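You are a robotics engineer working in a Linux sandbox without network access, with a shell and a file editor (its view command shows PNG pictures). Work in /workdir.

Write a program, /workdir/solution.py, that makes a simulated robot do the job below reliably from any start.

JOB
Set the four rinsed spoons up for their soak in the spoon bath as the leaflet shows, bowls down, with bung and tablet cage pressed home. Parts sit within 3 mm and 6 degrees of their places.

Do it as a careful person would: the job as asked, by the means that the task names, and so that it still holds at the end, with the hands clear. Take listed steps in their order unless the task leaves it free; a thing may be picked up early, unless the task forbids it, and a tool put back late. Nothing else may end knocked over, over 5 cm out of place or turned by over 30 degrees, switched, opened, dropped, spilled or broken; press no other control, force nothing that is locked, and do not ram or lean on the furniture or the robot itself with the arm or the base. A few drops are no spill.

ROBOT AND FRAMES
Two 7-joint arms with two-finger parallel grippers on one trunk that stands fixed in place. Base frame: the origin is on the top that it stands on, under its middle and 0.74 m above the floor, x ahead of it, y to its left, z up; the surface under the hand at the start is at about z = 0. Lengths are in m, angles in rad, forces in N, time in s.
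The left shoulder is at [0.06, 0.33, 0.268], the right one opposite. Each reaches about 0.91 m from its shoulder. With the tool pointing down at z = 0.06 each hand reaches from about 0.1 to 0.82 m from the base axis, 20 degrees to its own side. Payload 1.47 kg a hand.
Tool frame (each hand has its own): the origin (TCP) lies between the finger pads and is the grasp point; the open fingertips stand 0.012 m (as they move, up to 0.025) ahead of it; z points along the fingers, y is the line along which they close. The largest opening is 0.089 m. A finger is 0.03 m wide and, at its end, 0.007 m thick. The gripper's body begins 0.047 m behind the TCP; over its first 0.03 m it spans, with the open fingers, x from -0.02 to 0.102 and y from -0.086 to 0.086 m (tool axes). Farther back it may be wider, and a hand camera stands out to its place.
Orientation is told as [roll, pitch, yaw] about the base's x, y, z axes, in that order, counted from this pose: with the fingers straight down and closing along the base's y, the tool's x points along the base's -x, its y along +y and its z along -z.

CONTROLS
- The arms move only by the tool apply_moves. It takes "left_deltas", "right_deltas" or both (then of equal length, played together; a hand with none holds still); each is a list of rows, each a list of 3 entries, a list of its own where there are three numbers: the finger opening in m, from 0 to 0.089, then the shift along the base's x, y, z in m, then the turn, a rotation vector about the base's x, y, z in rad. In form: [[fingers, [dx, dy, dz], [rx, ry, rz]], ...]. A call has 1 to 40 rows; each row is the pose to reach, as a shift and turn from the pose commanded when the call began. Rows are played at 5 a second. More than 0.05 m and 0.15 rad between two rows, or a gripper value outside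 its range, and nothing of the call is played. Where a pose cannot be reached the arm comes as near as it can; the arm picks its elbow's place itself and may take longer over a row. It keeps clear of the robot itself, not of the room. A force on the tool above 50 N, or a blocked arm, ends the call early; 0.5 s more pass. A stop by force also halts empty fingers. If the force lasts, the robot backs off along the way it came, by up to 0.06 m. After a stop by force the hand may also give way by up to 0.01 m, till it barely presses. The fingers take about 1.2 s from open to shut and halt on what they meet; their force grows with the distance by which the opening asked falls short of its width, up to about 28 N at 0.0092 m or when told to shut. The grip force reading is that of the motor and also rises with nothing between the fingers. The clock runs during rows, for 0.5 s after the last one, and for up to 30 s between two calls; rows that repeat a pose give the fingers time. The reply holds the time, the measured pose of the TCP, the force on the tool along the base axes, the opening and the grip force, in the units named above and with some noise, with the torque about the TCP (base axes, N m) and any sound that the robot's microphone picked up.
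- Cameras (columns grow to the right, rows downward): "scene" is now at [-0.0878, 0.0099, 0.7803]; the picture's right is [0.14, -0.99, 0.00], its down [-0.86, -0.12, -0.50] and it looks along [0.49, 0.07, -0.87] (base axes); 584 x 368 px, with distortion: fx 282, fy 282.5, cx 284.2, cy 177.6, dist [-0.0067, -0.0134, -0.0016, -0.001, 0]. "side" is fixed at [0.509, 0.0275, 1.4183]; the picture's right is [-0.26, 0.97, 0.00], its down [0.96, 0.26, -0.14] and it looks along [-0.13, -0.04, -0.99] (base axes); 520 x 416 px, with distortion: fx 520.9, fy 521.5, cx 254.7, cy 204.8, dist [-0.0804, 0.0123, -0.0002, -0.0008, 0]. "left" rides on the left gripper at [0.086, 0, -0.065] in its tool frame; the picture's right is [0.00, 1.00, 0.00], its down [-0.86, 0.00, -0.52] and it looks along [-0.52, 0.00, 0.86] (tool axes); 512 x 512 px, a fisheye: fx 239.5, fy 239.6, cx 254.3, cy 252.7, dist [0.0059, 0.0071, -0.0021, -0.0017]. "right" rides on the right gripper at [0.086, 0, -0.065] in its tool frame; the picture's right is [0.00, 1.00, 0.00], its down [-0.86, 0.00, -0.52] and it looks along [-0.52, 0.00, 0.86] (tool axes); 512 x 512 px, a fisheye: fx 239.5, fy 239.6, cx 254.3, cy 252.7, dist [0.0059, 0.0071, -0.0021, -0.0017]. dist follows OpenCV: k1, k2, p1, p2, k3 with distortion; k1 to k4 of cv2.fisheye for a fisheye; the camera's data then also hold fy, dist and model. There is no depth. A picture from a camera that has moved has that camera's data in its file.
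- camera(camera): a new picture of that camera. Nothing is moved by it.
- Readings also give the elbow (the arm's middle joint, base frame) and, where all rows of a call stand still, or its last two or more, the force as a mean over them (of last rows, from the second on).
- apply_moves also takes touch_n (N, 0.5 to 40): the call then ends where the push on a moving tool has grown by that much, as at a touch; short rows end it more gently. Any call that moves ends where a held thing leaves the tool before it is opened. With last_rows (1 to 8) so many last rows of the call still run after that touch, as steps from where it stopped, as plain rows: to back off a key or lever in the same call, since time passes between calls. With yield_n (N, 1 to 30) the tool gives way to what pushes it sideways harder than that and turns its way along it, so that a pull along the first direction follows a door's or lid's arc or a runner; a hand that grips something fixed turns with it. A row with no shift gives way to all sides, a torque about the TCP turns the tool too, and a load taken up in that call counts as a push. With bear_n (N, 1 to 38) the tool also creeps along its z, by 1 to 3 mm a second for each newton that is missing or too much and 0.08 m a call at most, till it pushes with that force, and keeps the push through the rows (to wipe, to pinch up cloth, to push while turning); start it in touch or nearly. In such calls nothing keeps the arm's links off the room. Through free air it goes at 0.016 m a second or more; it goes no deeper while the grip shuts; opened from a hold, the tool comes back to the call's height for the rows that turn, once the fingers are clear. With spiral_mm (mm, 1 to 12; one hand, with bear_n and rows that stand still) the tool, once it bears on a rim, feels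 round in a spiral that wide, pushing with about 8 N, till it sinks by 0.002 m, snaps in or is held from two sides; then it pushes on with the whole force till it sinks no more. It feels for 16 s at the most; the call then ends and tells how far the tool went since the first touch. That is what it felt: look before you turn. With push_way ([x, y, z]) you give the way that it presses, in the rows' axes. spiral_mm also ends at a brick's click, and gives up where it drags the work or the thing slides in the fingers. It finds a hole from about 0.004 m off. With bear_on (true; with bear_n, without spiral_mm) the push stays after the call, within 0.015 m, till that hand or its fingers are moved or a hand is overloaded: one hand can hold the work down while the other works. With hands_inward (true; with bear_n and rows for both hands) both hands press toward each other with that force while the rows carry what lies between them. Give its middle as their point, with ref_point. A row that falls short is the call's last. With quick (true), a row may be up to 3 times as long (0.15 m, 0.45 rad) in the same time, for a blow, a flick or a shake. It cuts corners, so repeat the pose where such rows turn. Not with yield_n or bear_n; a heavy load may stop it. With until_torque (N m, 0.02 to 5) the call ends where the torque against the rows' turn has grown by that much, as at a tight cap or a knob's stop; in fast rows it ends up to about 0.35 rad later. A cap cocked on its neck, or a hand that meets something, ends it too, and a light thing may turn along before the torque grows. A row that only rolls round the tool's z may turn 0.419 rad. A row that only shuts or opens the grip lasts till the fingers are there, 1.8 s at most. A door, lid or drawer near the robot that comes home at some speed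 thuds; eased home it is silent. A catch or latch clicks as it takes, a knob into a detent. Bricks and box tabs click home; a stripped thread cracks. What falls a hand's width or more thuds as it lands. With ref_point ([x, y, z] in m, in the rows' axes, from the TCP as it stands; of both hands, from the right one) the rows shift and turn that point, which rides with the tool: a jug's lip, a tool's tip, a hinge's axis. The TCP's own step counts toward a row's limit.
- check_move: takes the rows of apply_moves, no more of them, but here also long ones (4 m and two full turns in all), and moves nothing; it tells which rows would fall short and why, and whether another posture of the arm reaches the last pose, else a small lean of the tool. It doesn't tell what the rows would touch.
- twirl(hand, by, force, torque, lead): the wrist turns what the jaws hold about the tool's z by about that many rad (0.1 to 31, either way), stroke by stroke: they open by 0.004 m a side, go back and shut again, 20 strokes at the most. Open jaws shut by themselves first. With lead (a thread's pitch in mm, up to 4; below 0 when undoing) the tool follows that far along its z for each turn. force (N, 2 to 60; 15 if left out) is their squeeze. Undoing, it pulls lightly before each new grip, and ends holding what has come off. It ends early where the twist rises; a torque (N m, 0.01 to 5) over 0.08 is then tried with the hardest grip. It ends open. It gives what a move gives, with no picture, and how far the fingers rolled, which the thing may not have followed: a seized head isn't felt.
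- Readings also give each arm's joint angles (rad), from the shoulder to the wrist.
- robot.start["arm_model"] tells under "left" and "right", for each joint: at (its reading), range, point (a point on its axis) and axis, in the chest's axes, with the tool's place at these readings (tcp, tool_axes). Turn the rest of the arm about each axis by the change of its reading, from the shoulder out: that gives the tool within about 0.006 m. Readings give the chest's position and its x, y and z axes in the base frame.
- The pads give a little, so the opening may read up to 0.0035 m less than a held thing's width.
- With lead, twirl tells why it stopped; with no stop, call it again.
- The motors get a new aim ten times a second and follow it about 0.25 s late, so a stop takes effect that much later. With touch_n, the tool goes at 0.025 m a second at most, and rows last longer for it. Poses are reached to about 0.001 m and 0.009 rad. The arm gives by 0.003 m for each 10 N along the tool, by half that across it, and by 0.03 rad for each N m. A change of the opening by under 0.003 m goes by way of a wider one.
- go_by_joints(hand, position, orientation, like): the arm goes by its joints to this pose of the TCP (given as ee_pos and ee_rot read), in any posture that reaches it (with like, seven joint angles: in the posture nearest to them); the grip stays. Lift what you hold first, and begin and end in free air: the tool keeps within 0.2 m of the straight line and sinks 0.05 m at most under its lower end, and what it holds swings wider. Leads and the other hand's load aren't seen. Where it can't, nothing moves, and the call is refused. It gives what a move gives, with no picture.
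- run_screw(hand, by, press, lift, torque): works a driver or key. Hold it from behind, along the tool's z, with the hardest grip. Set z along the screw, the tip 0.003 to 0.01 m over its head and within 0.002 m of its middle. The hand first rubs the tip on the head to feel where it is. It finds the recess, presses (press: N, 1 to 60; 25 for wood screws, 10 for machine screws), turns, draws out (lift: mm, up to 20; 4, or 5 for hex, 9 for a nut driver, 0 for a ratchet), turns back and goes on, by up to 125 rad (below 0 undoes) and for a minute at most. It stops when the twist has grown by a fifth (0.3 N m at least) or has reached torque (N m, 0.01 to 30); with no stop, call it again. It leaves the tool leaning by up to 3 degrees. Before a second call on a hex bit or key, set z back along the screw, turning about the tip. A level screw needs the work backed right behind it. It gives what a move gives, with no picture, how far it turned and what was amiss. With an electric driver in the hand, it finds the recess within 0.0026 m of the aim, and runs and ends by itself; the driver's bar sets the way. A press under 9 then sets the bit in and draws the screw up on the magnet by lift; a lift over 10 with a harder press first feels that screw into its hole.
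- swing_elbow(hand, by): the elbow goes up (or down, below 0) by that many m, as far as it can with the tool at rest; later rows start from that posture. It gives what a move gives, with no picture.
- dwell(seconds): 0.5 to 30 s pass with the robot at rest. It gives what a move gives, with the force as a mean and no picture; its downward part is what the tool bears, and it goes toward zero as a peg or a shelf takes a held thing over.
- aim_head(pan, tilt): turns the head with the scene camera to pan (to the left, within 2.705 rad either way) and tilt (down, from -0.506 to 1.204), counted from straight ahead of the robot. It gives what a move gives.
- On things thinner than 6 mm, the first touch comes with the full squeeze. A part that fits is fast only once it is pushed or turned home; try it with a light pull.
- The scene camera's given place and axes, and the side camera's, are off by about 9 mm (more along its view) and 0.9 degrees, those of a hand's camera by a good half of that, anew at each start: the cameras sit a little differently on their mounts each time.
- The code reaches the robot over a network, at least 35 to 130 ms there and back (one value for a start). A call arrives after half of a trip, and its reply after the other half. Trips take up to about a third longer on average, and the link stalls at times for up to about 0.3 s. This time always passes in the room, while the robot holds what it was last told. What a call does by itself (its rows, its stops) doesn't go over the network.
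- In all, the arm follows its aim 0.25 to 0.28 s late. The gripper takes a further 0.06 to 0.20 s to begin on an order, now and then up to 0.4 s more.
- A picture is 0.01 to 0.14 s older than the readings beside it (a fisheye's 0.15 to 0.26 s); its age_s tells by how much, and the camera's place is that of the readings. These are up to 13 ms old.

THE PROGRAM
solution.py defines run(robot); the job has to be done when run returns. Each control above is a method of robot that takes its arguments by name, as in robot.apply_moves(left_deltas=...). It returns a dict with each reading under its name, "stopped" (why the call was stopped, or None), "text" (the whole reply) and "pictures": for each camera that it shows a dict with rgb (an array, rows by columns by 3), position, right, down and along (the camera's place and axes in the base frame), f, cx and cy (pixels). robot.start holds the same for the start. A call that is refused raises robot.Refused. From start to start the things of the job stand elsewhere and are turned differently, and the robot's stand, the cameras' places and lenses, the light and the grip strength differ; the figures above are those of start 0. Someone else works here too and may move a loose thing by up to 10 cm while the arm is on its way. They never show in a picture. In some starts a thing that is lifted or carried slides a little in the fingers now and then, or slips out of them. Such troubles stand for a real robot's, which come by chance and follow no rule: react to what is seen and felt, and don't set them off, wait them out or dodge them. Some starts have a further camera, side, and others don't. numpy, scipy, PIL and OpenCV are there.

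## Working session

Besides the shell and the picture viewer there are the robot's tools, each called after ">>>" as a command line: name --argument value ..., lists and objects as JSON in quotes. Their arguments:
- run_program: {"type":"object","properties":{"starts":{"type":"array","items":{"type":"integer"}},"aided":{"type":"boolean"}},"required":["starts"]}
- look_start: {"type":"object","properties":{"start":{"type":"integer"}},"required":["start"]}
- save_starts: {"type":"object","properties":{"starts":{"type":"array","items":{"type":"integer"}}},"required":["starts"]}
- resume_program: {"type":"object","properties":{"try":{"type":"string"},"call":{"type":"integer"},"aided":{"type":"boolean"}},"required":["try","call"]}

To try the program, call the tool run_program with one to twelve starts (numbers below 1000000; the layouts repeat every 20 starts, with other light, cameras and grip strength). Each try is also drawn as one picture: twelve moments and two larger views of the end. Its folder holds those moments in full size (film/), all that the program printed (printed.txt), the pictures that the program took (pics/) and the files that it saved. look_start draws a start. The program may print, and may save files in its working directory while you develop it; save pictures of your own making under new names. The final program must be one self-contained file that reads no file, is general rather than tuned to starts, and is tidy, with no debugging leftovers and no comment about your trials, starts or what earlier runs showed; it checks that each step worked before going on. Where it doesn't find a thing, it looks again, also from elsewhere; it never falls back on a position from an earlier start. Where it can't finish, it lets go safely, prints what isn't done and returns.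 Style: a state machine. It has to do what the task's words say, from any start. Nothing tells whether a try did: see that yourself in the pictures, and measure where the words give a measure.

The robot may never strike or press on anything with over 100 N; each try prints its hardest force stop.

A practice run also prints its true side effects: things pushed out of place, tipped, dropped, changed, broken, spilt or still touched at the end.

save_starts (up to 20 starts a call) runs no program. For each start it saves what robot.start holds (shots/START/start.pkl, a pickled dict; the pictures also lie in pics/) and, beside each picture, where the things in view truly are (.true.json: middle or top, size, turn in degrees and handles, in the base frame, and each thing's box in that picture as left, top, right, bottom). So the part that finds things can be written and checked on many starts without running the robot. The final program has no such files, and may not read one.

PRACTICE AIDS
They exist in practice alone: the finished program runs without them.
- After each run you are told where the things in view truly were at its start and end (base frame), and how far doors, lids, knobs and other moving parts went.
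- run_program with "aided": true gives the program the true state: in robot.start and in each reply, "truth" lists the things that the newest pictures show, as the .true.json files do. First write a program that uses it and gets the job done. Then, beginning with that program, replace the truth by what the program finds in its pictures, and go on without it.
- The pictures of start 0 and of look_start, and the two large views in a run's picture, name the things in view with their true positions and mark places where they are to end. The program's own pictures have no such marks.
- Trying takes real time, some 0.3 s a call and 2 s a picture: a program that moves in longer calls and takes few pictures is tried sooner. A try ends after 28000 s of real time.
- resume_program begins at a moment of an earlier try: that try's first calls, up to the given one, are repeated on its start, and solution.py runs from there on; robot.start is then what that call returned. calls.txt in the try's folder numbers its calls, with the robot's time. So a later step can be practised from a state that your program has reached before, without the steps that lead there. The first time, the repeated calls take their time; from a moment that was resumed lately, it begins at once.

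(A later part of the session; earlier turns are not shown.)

```bash
cd /workdir; cat src/d_arm.py src/f_plan.py
```

```text
# ---------------------------------------------------------------- the arms

WIDE, HIGH = 0.089, 0.28
OPEN_AIR, WALL = 0.48, 0.71  # how far ahead a swing may begin or end, and how far ahead any of the hand may go


def tool_yaw(axes):
    return np.arctan2(-axes[0, 1], axes[1, 1])


def backed(tool, height):
    """The tool drawn back along its fingers, or nearly, until it is that high."""
    way = -tool.axes[:, 2] * [1, 1, 0] / max(-tool.axes[2, 2], 0.8) + Z
    rise = max(height - tool.pos[2], 0)
    return tool + (way * min(rise, 0.12) + Z * max(rise - 0.12, 0))


class Arm:
    """One arm: its readings, its kinematics and its ways to move."""

    def __init__(self, robot, side):
        self.robot, self.side = robot, side
        self.model = {key: np.array(value) for key, value in robot.start["arm_model"][side].items()}
        self.chest = Pose(robot.start["chest position"], np.transpose(robot.start["chest axes"]))
        self.shoulder = self.chest(self.model["point"][0])
        self.outward = np.sign(self.shoulder[1])
        self.mount, self.bias = np.zeros(6), np.zeros(3)
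        self.grip = WIDE
        self.take(robot.start)

    def take(self, reply, aim=None):
        """Notes the readings, and the commanded pose, round which the tool wanders by a millimetre."""
        self.reply = reply
        angles = Rotation.from_euler("xyz", reply[self.side + "_ee_rot"])
        self.tool = Pose(reply[self.side + "_ee_pos"] - self.bias, angles.as_matrix() @ TOOL_DOWN)
        self.aim = aim or self.tool
        self.width = reply[self.side + "_grip_width"]
        self.joints = np.array(reply[self.side + "_joint angles"])
        self.force = np.array(reply.get(self.side + "_mean force", reply[self.side + "_ft_force"]))
        return reply

    def forward(self, joints):
        """The tool's pose at these joint angles, and its Jacobian."""
        link, points, axes = self.chest, [], []
        for point, axis, angle in zip(self.model["point"], self.model["axis"], joints - self.model["at"]):
            points.append(link(point))
            axes.append(link.axes @ axis)
            step = turn(axis * angle)
            link = link * Pose(point - step @ point, step)
        tool = link * Pose(self.model["tcp"], self.model["tool_axes"].T)
        return tool, np.vstack([np.cross(axes, tool.pos - points).T, np.transpose(axes)])

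    def facing(self, pos):
        """The tool's yaw at which the camera points away from the shoulder."""
        return bearing(pos - self.shoulder) + np.pi

    def twist(self, tool):
        return wrap(tool_yaw(tool.axes) - self.facing(tool.pos))

    def posture(self, goal):
        """How strained the arm is at the goal (infinite if out of reach), and its joint angles there."""
        mirror = -self.model["axis"][0][2]
        low, high = self.model["range"].T + np.array([[0.1], [-0.1]])
        best = (np.inf, None)
        for swivel in (0.0, -0.7, 0.7):
            q = np.array([-mirror * bearing(goal.pos - self.shoulder) - swivel, -0.3, swivel, 2.2, swivel / 2, 1.2, mirror * self.twist(goal)])
            for _ in range(30):
                tool, jacobian = self.forward(q)
                error = np.r_[goal.pos - tool.pos, cv2.Rodrigues(goal.axes @ tool.axes.T)[0].ravel()]
                weight = np.array([0, 0, 1, 0, 1, 0, 0]) + 400.0 * ((q < low) | (q > high))
                wish = np.where(weight > 1, np.clip(q, low, high), 0) - q
                step = np.linalg.solve(1e6 * jacobian.T @ jacobian + np.diag(weight + 2), 1e6 * jacobian.T @ error + weight * wish)
                q = q + step * min(1.0, 0.4 / np.abs(step).max())
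                if np.abs(step).max() < 0.004:
                    break
            if np.linalg.norm(error) < 0.002 and np.maximum(low - q, q - high).max() < 0.06:
                strain = q[2] ** 2 + q[4] ** 2 + 4 * np.maximum([abs(q[6]) - 2.5, 0.9 - q[3], q[3] / 2 - 1.4, -1.1 - q[1], -q[5]], 0).sum()
                best = min(best, (strain, q), key=lambda option: option[0])
                if strain < 0.3:
                    break
        return best

    def path(self, start, goal, step):
        """Poses on a straight line, turning the way round that the wrist can go."""
        spin = self.twist(goal) - self.twist(start) + wrap(self.facing(goal.pos) - self.facing(start.pos))
        spin = wrap(spin) if abs(wrap(spin)) < 0.4 else spin
        spin *= np.linalg.norm(start.offset(goal)[3:]) > 0.4
        lean = turn_vector(turn(-spin * Z) @ goal.axes @ start.axes.T)
        count = int(max(np.linalg.norm(goal.pos - start.pos) / step, (abs(spin) + np.linalg.norm(lean)) / 0.12)) + 1
        return [Pose(start.pos + k * (goal.pos - start.pos), turn(k * spin * Z) @ turn(k * lean) @ start.axes)
                for k in np.arange(1, count + 1) / count]

    def rows(self, poses):
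        return {self.side + "_deltas": [[float(self.grip), (pose.pos - self.aim.pos).tolist(),
                                         turn_vector(pose.axes @ self.aim.axes.T).tolist()] for pose in poses]}

    def play(self, poses, **options):
        start, goal = self.aim, poses[-1]
        reply = self.take(self.robot.apply_moves(**self.rows(poses), **options))
        way = goal.pos - start.pos
        if "row's line" in str(reply["stopped"]):
            goal = Pose(start.pos + unit(way) * (unit(way) @ (self.tool.pos - start.pos)), self.tool.axes)
        elif reply["stopped"] or "out of reach" in reply["text"] or not self.at(goal, 10 * MM, 0.08):
            return reply
        lag = goal.offset(self.tool)
        excess = max(0, 1 - 1.5 * MM / (np.linalg.norm(lag[:3]) + 1e-9))
        self.aim = goal.nudged((0.2 * (np.linalg.norm(way) > 5 * MM) + 0.5 * excess) * lag)
        return reply

    def can_reach(self, goal):
        """Whether the robot itself leaves room for the tool at the goal."""
        text = self.robot.check_move(**self.rows([goal]))["text"]
        return "fall short" not in text or "another posture" in text

    def can_follow(self, stops):
        """Whether the arm can go straight from stop to stop, from its present posture."""
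        poses = [pose for a, b in zip([self.aim, *stops], stops) for pose in self.path(a, b, 0.04)]
        return "fall short" not in self.robot.check_move(**self.rows(some(np.array(poses), 40)))["text"]

    def at(self, goal, shift=3 * MM, angle=0.03):
        offset = self.tool.offset(goal)
        return np.linalg.norm(offset[:3]) < shift and np.linalg.norm(offset[3:]) < angle

    def move(self, goal, step=0.03, rest=0, **options):
        """Goes straight to the goal; returns whether it got there unstopped."""
        while True:
            poses = self.path(self.aim, goal, step) + [goal] * rest
            if self.play(poses[:24], **options)["stopped"]:
                return False
            if len(poses) <= 24:
                return self.at(goal, 8 * MM, 0.06)
            if not self.at(poses[23], 8 * MM, 0.06):
                return False

    def fingers(self, opening):
        self.grip = opening
        self.play([self.aim])

    def swing(self, goal):
        """Goes by the joints through free air, well away from the wall; returns whether it got there."""
        start, end = (pose + min(0, OPEN_AIR - pose.pos[0]) * X for pose in (self.aim, goal))
        _, joints = self.posture(end)
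        if joints is None:
            return False
        if not self.at(start, 0.02, 0.1):
            self.move(start)
        try:
            self.take(self.robot.go_by_joints(hand=self.side, position=(end.pos + self.bias).tolist(), like=joints.tolist(),
                                              orientation=Rotation.from_matrix(end.axes @ TOOL_DOWN).as_euler("xyz").tolist()))
        except self.robot.Refused:
            return False
        return self.at(goal, 8 * MM, 0.06) or self.at(end, 8 * MM, 0.06) and self.move(goal)

    def follow(self, stops, step=0.04):
        """Goes straight from stop to stop if the joints allow it; returns whether it got there."""
        return self.can_follow(stops) and all(self.at(stop) or self.move(stop, step) for stop in stops)

    def rise(self):
        """Draws back to above everything on the table."""
        return self.tool.pos[2] > HIGH - 0.03 or self.move(backed(self.aim, HIGH))

    def straighten(self):
        """Points the tool down again, high over the arm's own half of the table."""
        place = np.array([0.38, 0.24 * self.outward, 0.34])
        goal = Pose(place, tool_axes(self.facing(place)))
        return self.follow([goal]) or self.swing(goal)

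    def park(self, aside=0.0):
        rest = Pose([0.30, 0.50 * self.outward, 0.36], tool_axes(1.9 * self.outward))
        if not self.at(rest, 0.02, 0.2):
            if aside:
                self.move(self.aim + aside * self.outward * Y)
            self.rise()
            if not self.swing(rest) and self.straighten():
                self.swing(rest)

    def look(self):
        self.take(self.robot.dwell(seconds=0.5), self.aim)
        picture = self.robot.camera(camera=self.side)["pictures"][self.side]
        return View(picture, self.tool + self.bias, self.width, self.mount).mapped(Pose(-self.bias))

    def viewpoint(self, eye, twist, pitch):
        axes = tool_axes(self.facing(eye) + twist * self.outward, pitch)
        return Pose(eye - axes @ CAMERA_PLACE, axes)


# ---------------------------------------------------------------- planning

MEETING = np.array([0.36, 0.0, 0.33])
STANDBY, ASIDE = 0.11, 0.14  # how far back from its grasp a hand waits, and how far aside it makes way
DETOUR = 7  # what it costs to set a part down on the way and grip it anew
PITCHES = (0, 0.2, -0.2, 0.4, -0.38, -0.55, 0.6, 0.9)


def posts(points):
    """The highest point over each small patch of the table, with a post of points under it."""
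    points = points[np.argsort(-points[:, 2])]
    tops = points[np.unique((points[:, :2] / (4 * MM)).round(), axis=0, return_index=True)[1]]
    return np.concatenate([tops[tops[:, 2] > drop] - drop * Z for drop in np.arange(0, 0.5, 0.02)])


def fixed_posts(arms):
    """Points on the head's mast, on the columns that carry the arms and along the wall."""
    circle = np.array([heading(angle) for angle in np.arange(0, 2 * np.pi, 0.15)])
    rings = [0.058 * circle + 0.45 * Z, 0.035 * circle + [0.043, 0, 0.45]]
    rings += [radius * circle + [*arm.shoulder[:2], top] for arm in arms for radius, top in ((0.062, 0.33), (0.071, 0.015))]
    return posts(np.concatenate([*rings, [[WALL, y, 0.45] for y in np.arange(-0.7, 0.7, 0.015)]]))


def gripper_prisms(opening):
    """The fingers, palm, camera and wrist, and the way they came: (x from, x to, half width, front, margin) in the tool's frame."""
    fingers = [(-0.015, 0.015, opening / 2 + out * MM, tip_reach(opening) - up * MM, 0)
               for up, out in ((0, 8), (15, 11), (35, 17), (45, 33), (56, 44))]
    body = [(-0.02, 0.02, 0.057, -0.047, 4 * MM), (0, 0.11, 0.02, -0.047, 4 * MM), (-0.048, 0.048, 0.057, -0.077, 6 * MM)]
    return np.array(fingers + body, np.float32)


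def gripper_points(opening):
    """Points on the gripper, in the tool's frame."""
    return np.array([point for low, high, half, front, _ in gripper_prisms(opening) for point in
                     itertools.product(np.linspace(low, high, 7), np.linspace(-half, half, 7), front - np.arange(0, 0.07, 0.015))])


def clearance(tool, opening, obstacles):
    """The gap between the gripper and the nearest obstacle point, below 0 where they overlap."""
    x, y, z = (~tool)(obstacles).astype(np.float32).T
    near = (np.abs(x - 0.03) < 0.12) & (np.abs(y) < 0.125) & (z < 0.065)
    x, y, z = x[near], np.abs(y[near]), z[near]
    return min(np.max([low - x, x - high, y - half, z - front], 0).min(initial=0.04) - margin
               for low, high, half, front, margin in gripper_prisms(opening))


def lowest(tool, opening):
    """The height of the gripper's lowest corner."""
    low, high, half, front, margin = gripper_prisms(opening).T
    x, y, z = tool.axes[2]
    return tool.pos[2] + np.min(np.minimum(x * low, x * high) - abs(y) * half + z * front - margin)


def crowding(gap):
    """What it costs to work with so small a gap."""
    return 3 * max(0, 1 - gap / (7 * MM)) ** 2 + max(0, 1 - gap / (20 * MM))


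def cheapest(options, *extras, limit=25):
    """Yields the (cost, item) options, the cheapest first; each extra cost of an item is worked out only when needed."""
    queue = [(cost, number, 0, item) for number, (cost, item) in enumerate(options)]
    heapq.heapify(queue)
    while queue and queue[0][0] < limit:
        cost, number, stage, item = heapq.heappop(queue)
        if stage == len(extras):
            yield cost, item
        else:
            heapq.heappush(queue, (cost + extras[stage](item), number, stage + 1, item))


def first(options, count):
    return itertools.islice(options, count)


def around(points, centre, radius=0.28):
    return points[np.linalg.norm(points[:, :2] - centre[:2], axis=1) < radius]


@dataclass(eq=False)
class Grasp:
    hold: Pose  # the tool in the part's frame
    width: float
    opening: float
    cost: float
    upright: bool = True
    arm: Arm = None
    sure: bool = True  # whether the fingers shut on the width expected


def upright_grasps(part, first_yaw, turns=24):
    """The grasps from above in which the part can go into the bath."""
    yaws = first_yaw + np.arange(turns) * 2 * np.pi / turns if part.round else [0, np.pi]
    for (x, tips, width), yaw, pitch, gap in itertools.product(part.holds, yaws, PITCHES, (9, 5)):
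        axes = tool_axes(yaw, pitch)
        raised = 0 if part.shape is SPOON else max(0, 15 * abs(np.sin(pitch)) + 1.5 - tips)
        tip = x * (heading(yaw) if part.round else X) + (tips + raised) * Z
        cost = 3 * abs(pitch) + 0.2 * abs(x) if part.round else 5 * abs(pitch) + 0.012 * abs(x - part.holds[0][0])
        cost += 0.3 * raised + 0.1 * (9 - gap) + 0.2 * abs(tips - part.holds[0][1])
        yield Grasp(Pose(tip * MM, axes).back(tip_reach(width * MM)), width * MM, (width + 2 * gap) * MM, cost)


def pinch_grasps(part, floor):
    """Grasps from above on a part that lies anyhow, to set it down the right way up or to hand it over."""
    axis, points = part.pose.axes[:, 2 if part.round else 0], part.pose(part.shape.cloud)
    floor = max(floor - MM, points[:, 2].min() - 3 * MM)
    yaws = bearing(axis) + np.arange(0, 6.2, np.pi / 8 if abs(axis[2]) > 0.95 else np.pi)
    for x, yaw in itertools.product(part.pinches, yaws):
        frame = Pose(part.pose(part.shape.middle + x * MM * X), turn(yaw * Z))
        section = (~frame)(points)
        section = section[np.abs(section[:, 0]) < 13 * MM]
        sides = [section[side * section[:, 1] > (side * section[:, 1]).max() - MM].mean(0) for side in (1, -1)]
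        width = np.ptp(section[:, 1])
        contact = frame(np.mean(sides, 0) * [part.round, 1, 1] - abs(sides[0][2] - sides[1][2]) / 2 * Z)
        ways = list(itertools.product(PITCHES, (0, -7 * MM, 7 * MM), [8 * MM]))
        if part.snaps and axis[2] < -0.95:
            ways.append((0, 0, contact[2] - points[:, 2].max() + 7 * MM))
        for (pitch, shift, depth), gap in itertools.product(ways, (9 * MM, 4 * MM)):
            tool = Pose(contact, tool_axes(yaw, pitch)).nudged([shift, 0, depth - tip_reach(width), 0, 0, 0])
            raised = max(0, floor - lowest(tool, width))
            if raised * np.cos(pitch) < 6.2 * MM:
                cost = DETOUR + abs(pitch) + 0.1 * (9 + (raised + 2 * abs(shift) - gap) / MM) + 0.015 * abs(x)
                yield Grasp(~part.pose * (tool + raised * Z), width, width + 2 * gap, cost, upright=False)


def followed(grasp, part, pose, floor):
    """The grasp carried over to a newly measured pose of the part."""
    if grasp.upright:
        return replace(grasp, hold=Pose(axes=pose.axes.T @ part.pose.axes) * grasp.hold) if part.round else grasp
    tool = part.pose * grasp.hold + (pose(part.shape.middle) - part.pose(part.shape.middle))
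    return min((replace(other, arm=grasp.arm) for other in pinch_grasps(replace(part, pose=pose), floor)), default=grasp, key=lambda other:
               unlikeness(tool, pose * other.hold) + 30 * abs(other.opening - other.width - grasp.opening + grasp.width))


def unlikeness(pose, other):
    return np.linalg.norm(pose.offset(other) * [30, 30, 30, 1, 1, 1])


def squared(held, width):
    """The held pose of a long part, with its flanks turned flat against the pads."""
    axis = max([*held.axes.T, *-held.axes.T], key=lambda axis: axis[1])
    pivot = Pose((tip_reach(width) - 4 * MM) * Z)
    return pivot * Pose(axes=turn(np.cross(axis, Y))) * ~pivot * held if axis[1] > 0.94 else held


def resting_pitch(part, held):
    """The tool's pitch at which the held part is most nearly upright or level, and what the table leaves wanting."""
    axis = held.axes[:, 2] if part.round else np.cross(Y, held.axes[:, 0]) * np.sign(held.axes[0, 0])
    beyond = wrap(np.arctan2(axis[0], -axis[2]) - 0.3)
    if part.shape is TABLET:
        beyond = wrap(2 * beyond) / 2
    return 0.3 + np.clip(beyond, -0.75, 0.75), max(0, abs(beyond) - 0.75)


def takings(part, giving):
    """The upright grasps that another hand has room for beside this one, the cheapest first."""
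    giver, closing = giving.hold(gripper_points(giving.opening)), giving.hold.axes[:, 1]
    helps = resting_pitch(part, ~giving.hold)[1] > 0.7 if part.round else np.abs(closing).max() > 0.94
    options = [(grasp.cost, grasp) for grasp in upright_grasps(part, bearing(closing), 2)] if helps else []
    return cheapest(options, lambda grasp: crowding(clearance(grasp.hold, grasp.opening, giver) / 2 - MM), limit=DETOUR)


def meetings(part, giving, taking, obstacles):
    """Poses of the part in the air at which two arms can both grip it, the easiest first."""
    options, grasps = [], (giving, taking)
    offered = np.r_[part.shape.points, giving.hold(gripper_points(giving.width))]
    for yaw, pitch, roll in itertools.product(np.arange(12) * np.pi / 6, (0, 0.6, -0.6), np.arange(12) * np.pi / 6):
        pose = Pose(axes=turn(yaw * Z) @ turn(pitch * Y) @ turn(roll * X))
        pose += MEETING - pose((giving.hold.pos + taking.hold.pos) / 2)
        options.append((sum(2 + (pose * grasp.hold).axes[:, 2] @ [-0.4, 1.5 * grasp.arm.outward, 0.8] for grasp in grasps), pose))

    def risk(pose):
        way = [(pose * taking.hold).back(STANDBY) + aside * taking.arm.outward * Y for aside in np.linspace(0, ASIDE, 5)]
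        return crowding(min(*(clearance(tool, taking.opening, pose(offered)) for tool in way),
                            *(clearance(pose * grasp.hold, WIDE, obstacles) for grasp in grasps)) - 0.012)

    return cheapest(options, risk, lambda pose: sum(grasp.arm.posture(pose * grasp.hold)[0] for grasp in grasps), limit=9)


def routes(arm, goal, obstacles, load):
    """Lists of stops that lead the tool and the points of its load over the obstacles, the best first."""
    obstacles = np.where(obstacles[:, 2:] > 0.08, obstacles * [1, 1, 1.35], obstacles)
    tree, start, options = cKDTree(obstacles), arm.aim, []
    open_place = np.array([max(0.34, min(start.pos[0], goal.pos[0])), (start.pos[1] + goal.pos[1]) / 2])
    for extra, detour in itertools.product((0, 0.04, 0.08, 0.12, 0.16, 0.2, 0.24, -0.09), (False, True)):
        height = min(max(min(start.pos[2], 0.22), goal.pos[2]) + extra, 0.36)
        stops = [backed(start, height), backed(goal, height)]
        if detour:
            stops[1:1] = [Pose([*open_place, max(height, stop.pos[2])], stop.axes) for stop in stops]
        options.append((3 * abs(extra) + 0.3 * detour, stops))

    def risk(stops):
        poses = [pose for a, b in zip(stops, stops[1:]) for pose in arm.path(a, b, 0.025)]
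        costs = [crowding(min(clearance(pose, arm.width, obstacles), tree.query(pose(load), distance_upper_bound=0.04)[0].min()) - 6 * MM)
                 for pose in poses]
        return 0.5 * np.max(costs) + 2 * np.mean(costs)

    best = None
    for cost, stops in cheapest(options, risk, limit=np.inf):
        best = cost if best is None else best
        if cost < best + 3:
            yield [*stops, goal]
```

```bash
cd /workdir; cat src/g_table.py src/dbg.py
```

```text
# ---------------------------------------------------------------- the table

TABLE = np.array([0.02, -0.56]), np.array([0.74, 0.56])
MIDDLE = np.array([0.36, 0.0, 0.0])
RELEASE_GAP, LOW = 9 * MM, 0.068


class Table:
    """What is known about the bath, the parts and whatever else stands about."""

    def __init__(self, arms):
        self.parts, self.bath, self.overview = list_parts(), None, []
        self.clutter, self.fixtures = np.zeros((0, 3)), fixed_posts(arms)

    def waiting(self):
        return [part for part in self.parts if not part.seated]

    def others(self, part):
        return [other for other in self.parts if other.pose and other is not part]

    def in_bath(self, pose):
        return np.abs((~self.bath)(pose.pos)[:2]).max() < 0.11

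    def floor(self, pose):
        return FLOOR * self.in_bath(pose)

    def obstacles(self, part):
        """Points on everything but the part and what it is to cover."""
        others = [other.pose(other.shape.cloud) for other in self.others(part) if not (other.seated and other.seat == part.seat)]
        return np.concatenate([self.clutter, self.fixtures, self.bath(BATH.points), self.bath(GUIDES), *others])

    def screens(self, part):
        """The other parts in the bath, which may hide something."""
        return [(other.shape, other.pose) for other in self.others(part) if self.in_bath(other.pose)]

    def explained(self, points):
        """Which points lie over the bath, a part or the rack round it."""
        ours = np.abs((~self.bath)(points)[:, :2]).max(1) < 0.13
        for part in self.others(None):
            ours |= cKDTree(part.pose(part.shape.skin)[:, :2]).query(points[:, :2])[0] < (12 if part.round else 27) * MM
        return ours

    def note_clutter(self, clouds):
        sure, unsure = confirmed(clouds)
        self.clutter = posts(np.r_[sure[~self.explained(sure) | (sure[:, 2] > LOW)], unsure[~self.explained(unsure)]])

    def note(self, part, sighting):
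        """Notes where a part lies; the first time, it leaves the clutter and tells where its rack is."""
        part.pose, part.level = part.settled(sighting.pose, sighting.level)
        if not part.origin:
            part.origin = part.pose
            self.clutter = self.clutter[~self.explained(self.clutter) | (self.clutter[:, 2] > LOW)]
            if part.pose.pos[2] > MM and not part.round:
                self.fixtures = np.r_[self.fixtures, posts(part.pose(SPOON_RAILS if part.shape is SPOON else COMB_RAILS))]

    def chance(self, part, pose):
        """How well it goes with the bath and the other parts that the part should lie like this."""
        points = (~self.bath * pose)(part.shape.points)
        outset = np.abs(points[points[:, 2] < 0.042, :2]).max(1) - HALF_BATH
        if (outset < -4 * MM).any() and ((outset > 8 * MM).any() or not part.origin):
            return 0.0
        shares = [np.mean(other.shape.tree.query((~other.pose * pose)(part.shape.skin), distance_upper_bound=4 * MM)[0] < 1)
                  for other in self.others(part)]
        return np.clip(1.3 - 2 * sum(shares), 0, 1)

    def support(self, part, pose, others):
        """How well the pose goes with resting on the table, in the bath, or on one of the other points."""
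        points, along = pose(part.shape.cloud), part.shape.cloud[:, 0]
        heights = points[:, 2] - FLOOR * (np.abs((~self.bath)(points)[:, :2]).max(1) < HALF_BATH)
        gaps = np.minimum(heights, others.query(points, distance_upper_bound=0.02)[0] - 3 * MM)
        misfit = max(gaps[along < 25 * MM].min(), gaps[along > -25 * MM].min(), -heights.min())
        return np.interp(misfit, [1.5 * MM, 5 * MM], [1, 0.6])

    def familiar(self, part, pose):
        """How well the pose fits something else that was there from the beginning."""
        if not part.origin or any(np.linalg.norm((other.origin(part.shape.middle) - pose(part.shape.middle))[:2]) < 12 * MM
                                  for other in self.parts if other.origin and other.shape is part.shape):
            return 0.0
        views = sorted(self.overview, key=lambda view: np.linalg.norm(view.camera.pos - pose.pos))[:4]
        return fit(part.shape, pose, views, [MM, MM, MM, 0.005, 0.005, 0.005], (2, 1.5))[1]

    def judged(self, part, sightings, views):
        """The sightings fitted to the views and rated, the best first."""
        rated, others = [], cKDTree(self.obstacles(part))
        for sighting in sightings:
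            spread = [4 * MM, 4 * MM, 2 * MM, *LEVEL[3:]] if sighting.level else LOOSE
            pose, score = refine(part, sighting.pose, views, spread, self.screens(part), (4, 3, 2, 1.5))
            score -= max(0, self.familiar(part, pose) - 0.25 * score)
            score *= self.chance(part, pose) * (self.support(part, pose, others) * part.trust(pose) if part.origin else 1)
            rated.append(replace(sighting, pose=pose, quality=score * sighting.promise))
        return sorted(rated, key=lambda sighting: -sighting.quality)

    def sightings(self, part, chart, views):
        """Places in the chart where the part may lie, the best first."""
        found = []
        for attitudes, yaws, level, likelihood in part.lies():
            places = (place for place in chart.search(part.shape, part.colour, attitudes, yaws, 40) if self.chance(part, place[0]) > 0.3)
            found += [Sighting(pose, level, agreement * likelihood / part.typical) for pose, agreement in first(places, 6)]
        return self.judged(part, found, views)

    def track_bath(self, views, screens):
        """Brings the pose of the bath and of what is in it up to date; returns whether it was seen."""
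        spread = [5 * MM, 5 * MM, 0.7 * MM, 0.001, 0.001, 0.03]
        pose, score = fit(MARKED_BATH, self.bath, views, spread, (7, 4, 2.5, 1.5), screens)
        if score < 0.45:
            pose, _ = find_bath(views[-1:], self.bath.pos - 0.14, self.bath.pos + 0.14)
            pose, score = fit(MARKED_BATH, nearest_turn(pose or self.bath, self.bath), views[-1:], spread, (4, 2.5, 1.5))
        if score < 0.4:
            return False
        for part in self.parts:
            if part.seated:
                part.pose = pose * ~self.bath * part.pose
        self.bath = pose
        return True

    def check(self, part, views):
        """Notes by sight whether the part sits where it should."""
        seat = part.nearest_seat(self.bath)
        part.pose, score = refine(part, seat, views, LEVEL, self.screens(part))
        offset = seat.offset(part.pose)
        part.level = True
        part.seated = part.snaps or (score > 0.2 and np.linalg.norm(offset[:3]) < 2.5 * MM and (part.round or abs(offset[5]) < 0.08))

    def seats(self, part, grasp):
        """The part's seats that suit the grasp, with what each costs, the cheapest first."""
        arm, hold, obstacles = grasp.arm, grasp.hold, around(self.obstacles(part), self.bath.pos)
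        options = [(0.05 * abs(arm.twist(seat * hold) - arm.twist(arm.tool)), seat)
                   for seat in part.seats(self.bath) if lowest(seat * hold, grasp.width) > FLOOR]
        return cheapest(options, lambda seat: crowding(clearance(seat * hold, grasp.width + RELEASE_GAP, obstacles) + 2 * MM),
                        lambda seat: arm.posture(seat * hold)[0], limit=DETOUR * max(2, part.tries / 2))

    def seating_cost(self, part, grasp):
        return next(self.seats(part, grasp), [DETOUR * max(2, part.tries / 2)])[0] / 2

    def grasps(self, part, arms):
        """The grasps on the part with what each costs, counting what has to follow, the cheapest first."""
        pose, floor, obstacles = part.pose, self.floor(part.pose), around(self.obstacles(part), part.pose.pos)
        grasps = [] if part.round and part.level else list(pinch_grasps(part, floor))
        if part.level or not part.round:
            column = min(arms, key=lambda arm: np.linalg.norm(arm.shoulder - pose.pos)).shoulder
            grasps += [grasp for grasp in upright_grasps(part, bearing((~pose)(column))) if (pose * grasp.hold).axes[2, 2] < -0.55
                       and lowest(pose * grasp.hold, grasp.opening) > floor - 1.5 * MM]

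        def effort(grasp):
            tool = pose * grasp.hold
            repeats = sum(0.3 + 2 * np.exp(-4 * unlikeness(tool, old) ** 2) for arm, old in part.failed if arm is grasp.arm)
            return repeats + 3 * max(0, -grasp.arm.outward * tool.pos[1]) + 20 * tool.axes[2, 1] ** 2

        def sequel(grasp):
            if grasp.upright:
                return self.seating_cost(part, grasp)
            unturned = 6 * resting_pitch(part, ~grasp.hold)[1] if part.round else DETOUR
            return min(unturned, next(takings(part, grasp), [np.inf])[0])

        return cheapest([(grasp.cost, replace(grasp, arm=arm)) for grasp in grasps for arm in arms], effort,
                        lambda grasp: crowding(clearance(pose * grasp.hold, grasp.opening, obstacles)),
                        lambda grasp: max(grasp.arm.posture((pose * grasp.hold).back(back))[0] for back in (0, STANDBY)), sequel, limit=35)

    def free_places(self, part, grasp, held):
        """Poses of the tool at which the held part comes to rest on the open table, the best first."""
        arm, obstacles, options = grasp.arm, self.obstacles(part), []
        points, tree, (pitch, _) = held(part.shape.points), cKDTree(obstacles[:, :2]), resting_pitch(part, held)
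        grid = np.array(list(itertools.product(np.arange(0.18, 0.58, 0.02), np.arange(-0.39, 0.4, 0.03), [0])))
        grid = grid[np.abs((~self.bath)(grid)[:, :2]).max(1) > 0.13]
        for yaw in np.arange(12) * np.pi / 6:
            tool = Pose(axes=tool_axes(yaw, pitch))
            tool += -min(tool(points)[:, 2].min(), lowest(tool, grasp.width) - MM) * Z
            room = tree.query((grid[:, None] + tool(some(points, 30)))[..., :2], distance_upper_bound=0.08)[0].min(1)
            options += [(2 * crowding(gap / 4) + 3 * np.linalg.norm(place - MIDDLE) + 0.2 * abs(arm.twist(tool + place)), tool + place)
                        for place, gap in zip(grid, room) if gap > 0.012]
        return cheapest(options, lambda tool: crowding(clearance(tool, grasp.opening, around(obstacles, tool.pos))),
                        lambda tool: arm.posture(tool)[0])


import json, time as _time, traceback, pickle, random as _random
LOG = []
TAG = ['']
JOB = []
DROP = {}
def _j(v):
    if isinstance(v, Pose): return dict(pos=v.pos.tolist(), axes=v.axes.tolist())
    if isinstance(v, np.ndarray): return v.tolist()
    if isinstance(v, (np.floating, np.integer, np.bool_)): return v.item()
    if isinstance(v, (list, tuple)): return [_j(u) for u in v]
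    if isinstance(v, dict): return {k: _j(u) for k, u in v.items()}
    if isinstance(v, (str, int, float, bool)) or v is None: return v
    return getattr(v, 'name', getattr(v, 'side', None))
def note(tag, **k): LOG.append(dict(tag=tag, **_j(k)))
class Spy:
    def __init__(self, robot): self.r, self.start, self.Refused, self.n, self.pic = robot, robot.start, robot.Refused, 0, 0
    def __getattr__(self, name):
        def call(**k):
            self.n += 1; job = JOB[0]; drop = False
            if name == 'apply_moves' and job.held is not None and TAG[0] == 'carry' and job.part.name in DROP and job.arm.side + '_deltas' in k:
                key = job.arm.side + '_deltas'; rows = k[key]; n = DROP[job.part.name]
                if n < len(rows):
                    rows = (rows + rows[-1:])[:n + 2]; drop = True; del DROP[job.part.name]
                    k[key] = [[job.arm.width + 0.01 if i >= n else r[0], r[1], r[2]] for i, r in enumerate(rows)]
                else: DROP[job.part.name] -= len(rows)
            try: r = getattr(self.r, name)(**k)
            except self.Refused as e:
                note('refused', call=name, n=self.n, why=str(e)[:200]); raise
            if drop:
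                self.n += 1; r = self.r.apply_moves(**{key: [[0, [0, 0, 0], [0, 0, 0]]]}); r['stopped'] = 'INJECTED drop'
            if name == 'camera':
                self.pic += 1; a = [a for a in job.arms if a.side == k['camera']][0]
                note(TAG[0], pic=self.pic, n=self.n, side=a.side, pos=a.tool.pos + a.bias, axes=a.tool.axes, w=a.width, truth=r.get('truth', []), mount=a.mount, bias=a.bias)
            elif name == 'check_move': note('check', n=self.n, text=r['text'])
            elif name != 'dwell':
                s = k.get('hand') or ('left' if 'left_deltas' in k else 'right')
                note('call', call=name, n=self.n, side=s, t=r['time'], pos=r[s + '_ee_pos'], rot=r[s + '_ee_rot'], w=r[s + '_grip_width'], F=r[s + '_ft_force'], T=r[s + '_torque'], aim=[a for a in job.arms if a.side == s][0].aim, last=(k.get(s + '_deltas') or [None])[-1], q=r[s + '_joint angles'], stop=r['stopped'], heard=r.get('heard'), goal=k.get('position'), gori=k.get('orientation'),
                     opt={a: b for a, b in k.items() if a in ('touch_n', 'bear_n', 'spiral_mm')}, text=[l for l in r['text'].split('\n') if not l.startswith(('left_', 'right_', 'chest', 'head', 'time', 'truth', 'stopped', 'heard')) and 'joints allow' not in l])
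            return r
        return call
def _state(name):
    f = getattr(Job, name)
    def g(self):
        TAG[0] = name; t = _time.process_time(); T = self.table
        note('state', state=name, name=self.part and self.part.name, n=self.arms[0].robot.n, pose=self.part and self.part.pose, level=self.part and self.part.level, bath=T.bath, held=self.held, seat=self.seat,
             **(dict(poses={p.name: p.pose for p in T.parts}, seated=[p.name for p in T.parts if p.seated]) if name in ('find', 'inspect', 'reach') else {}))
        try: r = f(self)
        except GiveUp as e:
            note('giveup', why=str(e))
            if not SKIP or self.held or name == 'survey': raise
            print('skip', e); self.part.seated = self.part.snaps = True; self.part.pose = Pose([2, 2, 0]); r = self.choose
        note('cpu', state=name, s=_time.process_time() - t)
        if name == 'survey' and len(T.clutter):
            note('parts', poses={p.name: p.pose for p in T.parts}, mounts={a.side: a.mount for a in self.arms}, bias={a.side: a.bias for a in self.arms}, bath=T.bath); np.savez('clutter.npz', clutter=T.clutter.astype(np.float32), fixtures=T.fixtures.astype(np.float32))
        if name == 'choose' and r == self.reach and self.part.name == UNTIL: return self.finish
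        if name == 'release': json.dump(LOG, open('log.json', 'w'))
        return r
    g.__name__ = name; setattr(Job, name, g)
for _n in 'survey choose find reach grip withdraw offer take_over carry align feel insert missed release inspect put_back dropped stop finish'.split(): _state(_n)
def _spy(owner, name, show):
    f = getattr(owner, name) if owner else globals()[name]
    def g(*a, **k):
        r = f(*a, **k); note(name, **show(a, r)); return r
    setattr(owner, name, g) if owner else globals().__setitem__(name, g)
_spy(Job, 'plan', lambda a, r: dict(side=r.arm.side, tool=a[0].part.pose * r.hold, hold=r.hold, opening=r.opening, upright=r.upright, width=r.width, gap=clearance(a[0].part.pose * r.hold, r.opening, a[0].table.obstacles(a[0].part))))
_spy(Table, 'track_bath', lambda a, r: dict(ok=r, bath=a[0].bath))
_spy(None, 'held_pose', lambda a, r: dict(held=a[1], best=r))
_spy(Table, 'judged', lambda a, r: dict(name=a[1].name, found=[(s.quality, s.pose, s.level, s.promise) for s in r[:5]], views=len(a[3])))
_refine = refine
def refine(*a, **k):
    r = _refine(*a, **k)
    if TAG[0] not in ('survey', 'find'): note('refine', name=a[0].name, was=a[1], pose=r[0], score=r[1])
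    return r
def run(robot):
    job = Job(Spy(robot)); JOB.append(job)
    rnd = _random.Random(str(robot.start['left_joint angles']) + str(robot.start['pictures']['left']['cx']) + str(SEED))
    for p in rnd.sample([p for p in job.table.parts if any(w in p.name for w in INJECT)], COUNT): DROP[p.name] = rnd.randint(2, 16)
    try: job.run()
    except Exception: print(traceback.format_exc()[-900:])
    finally: json.dump(LOG, open('log.json', 'w'))
INJECT, COUNT, SEED, SKIP, UNTIL = [], 0, 0, False, None
```

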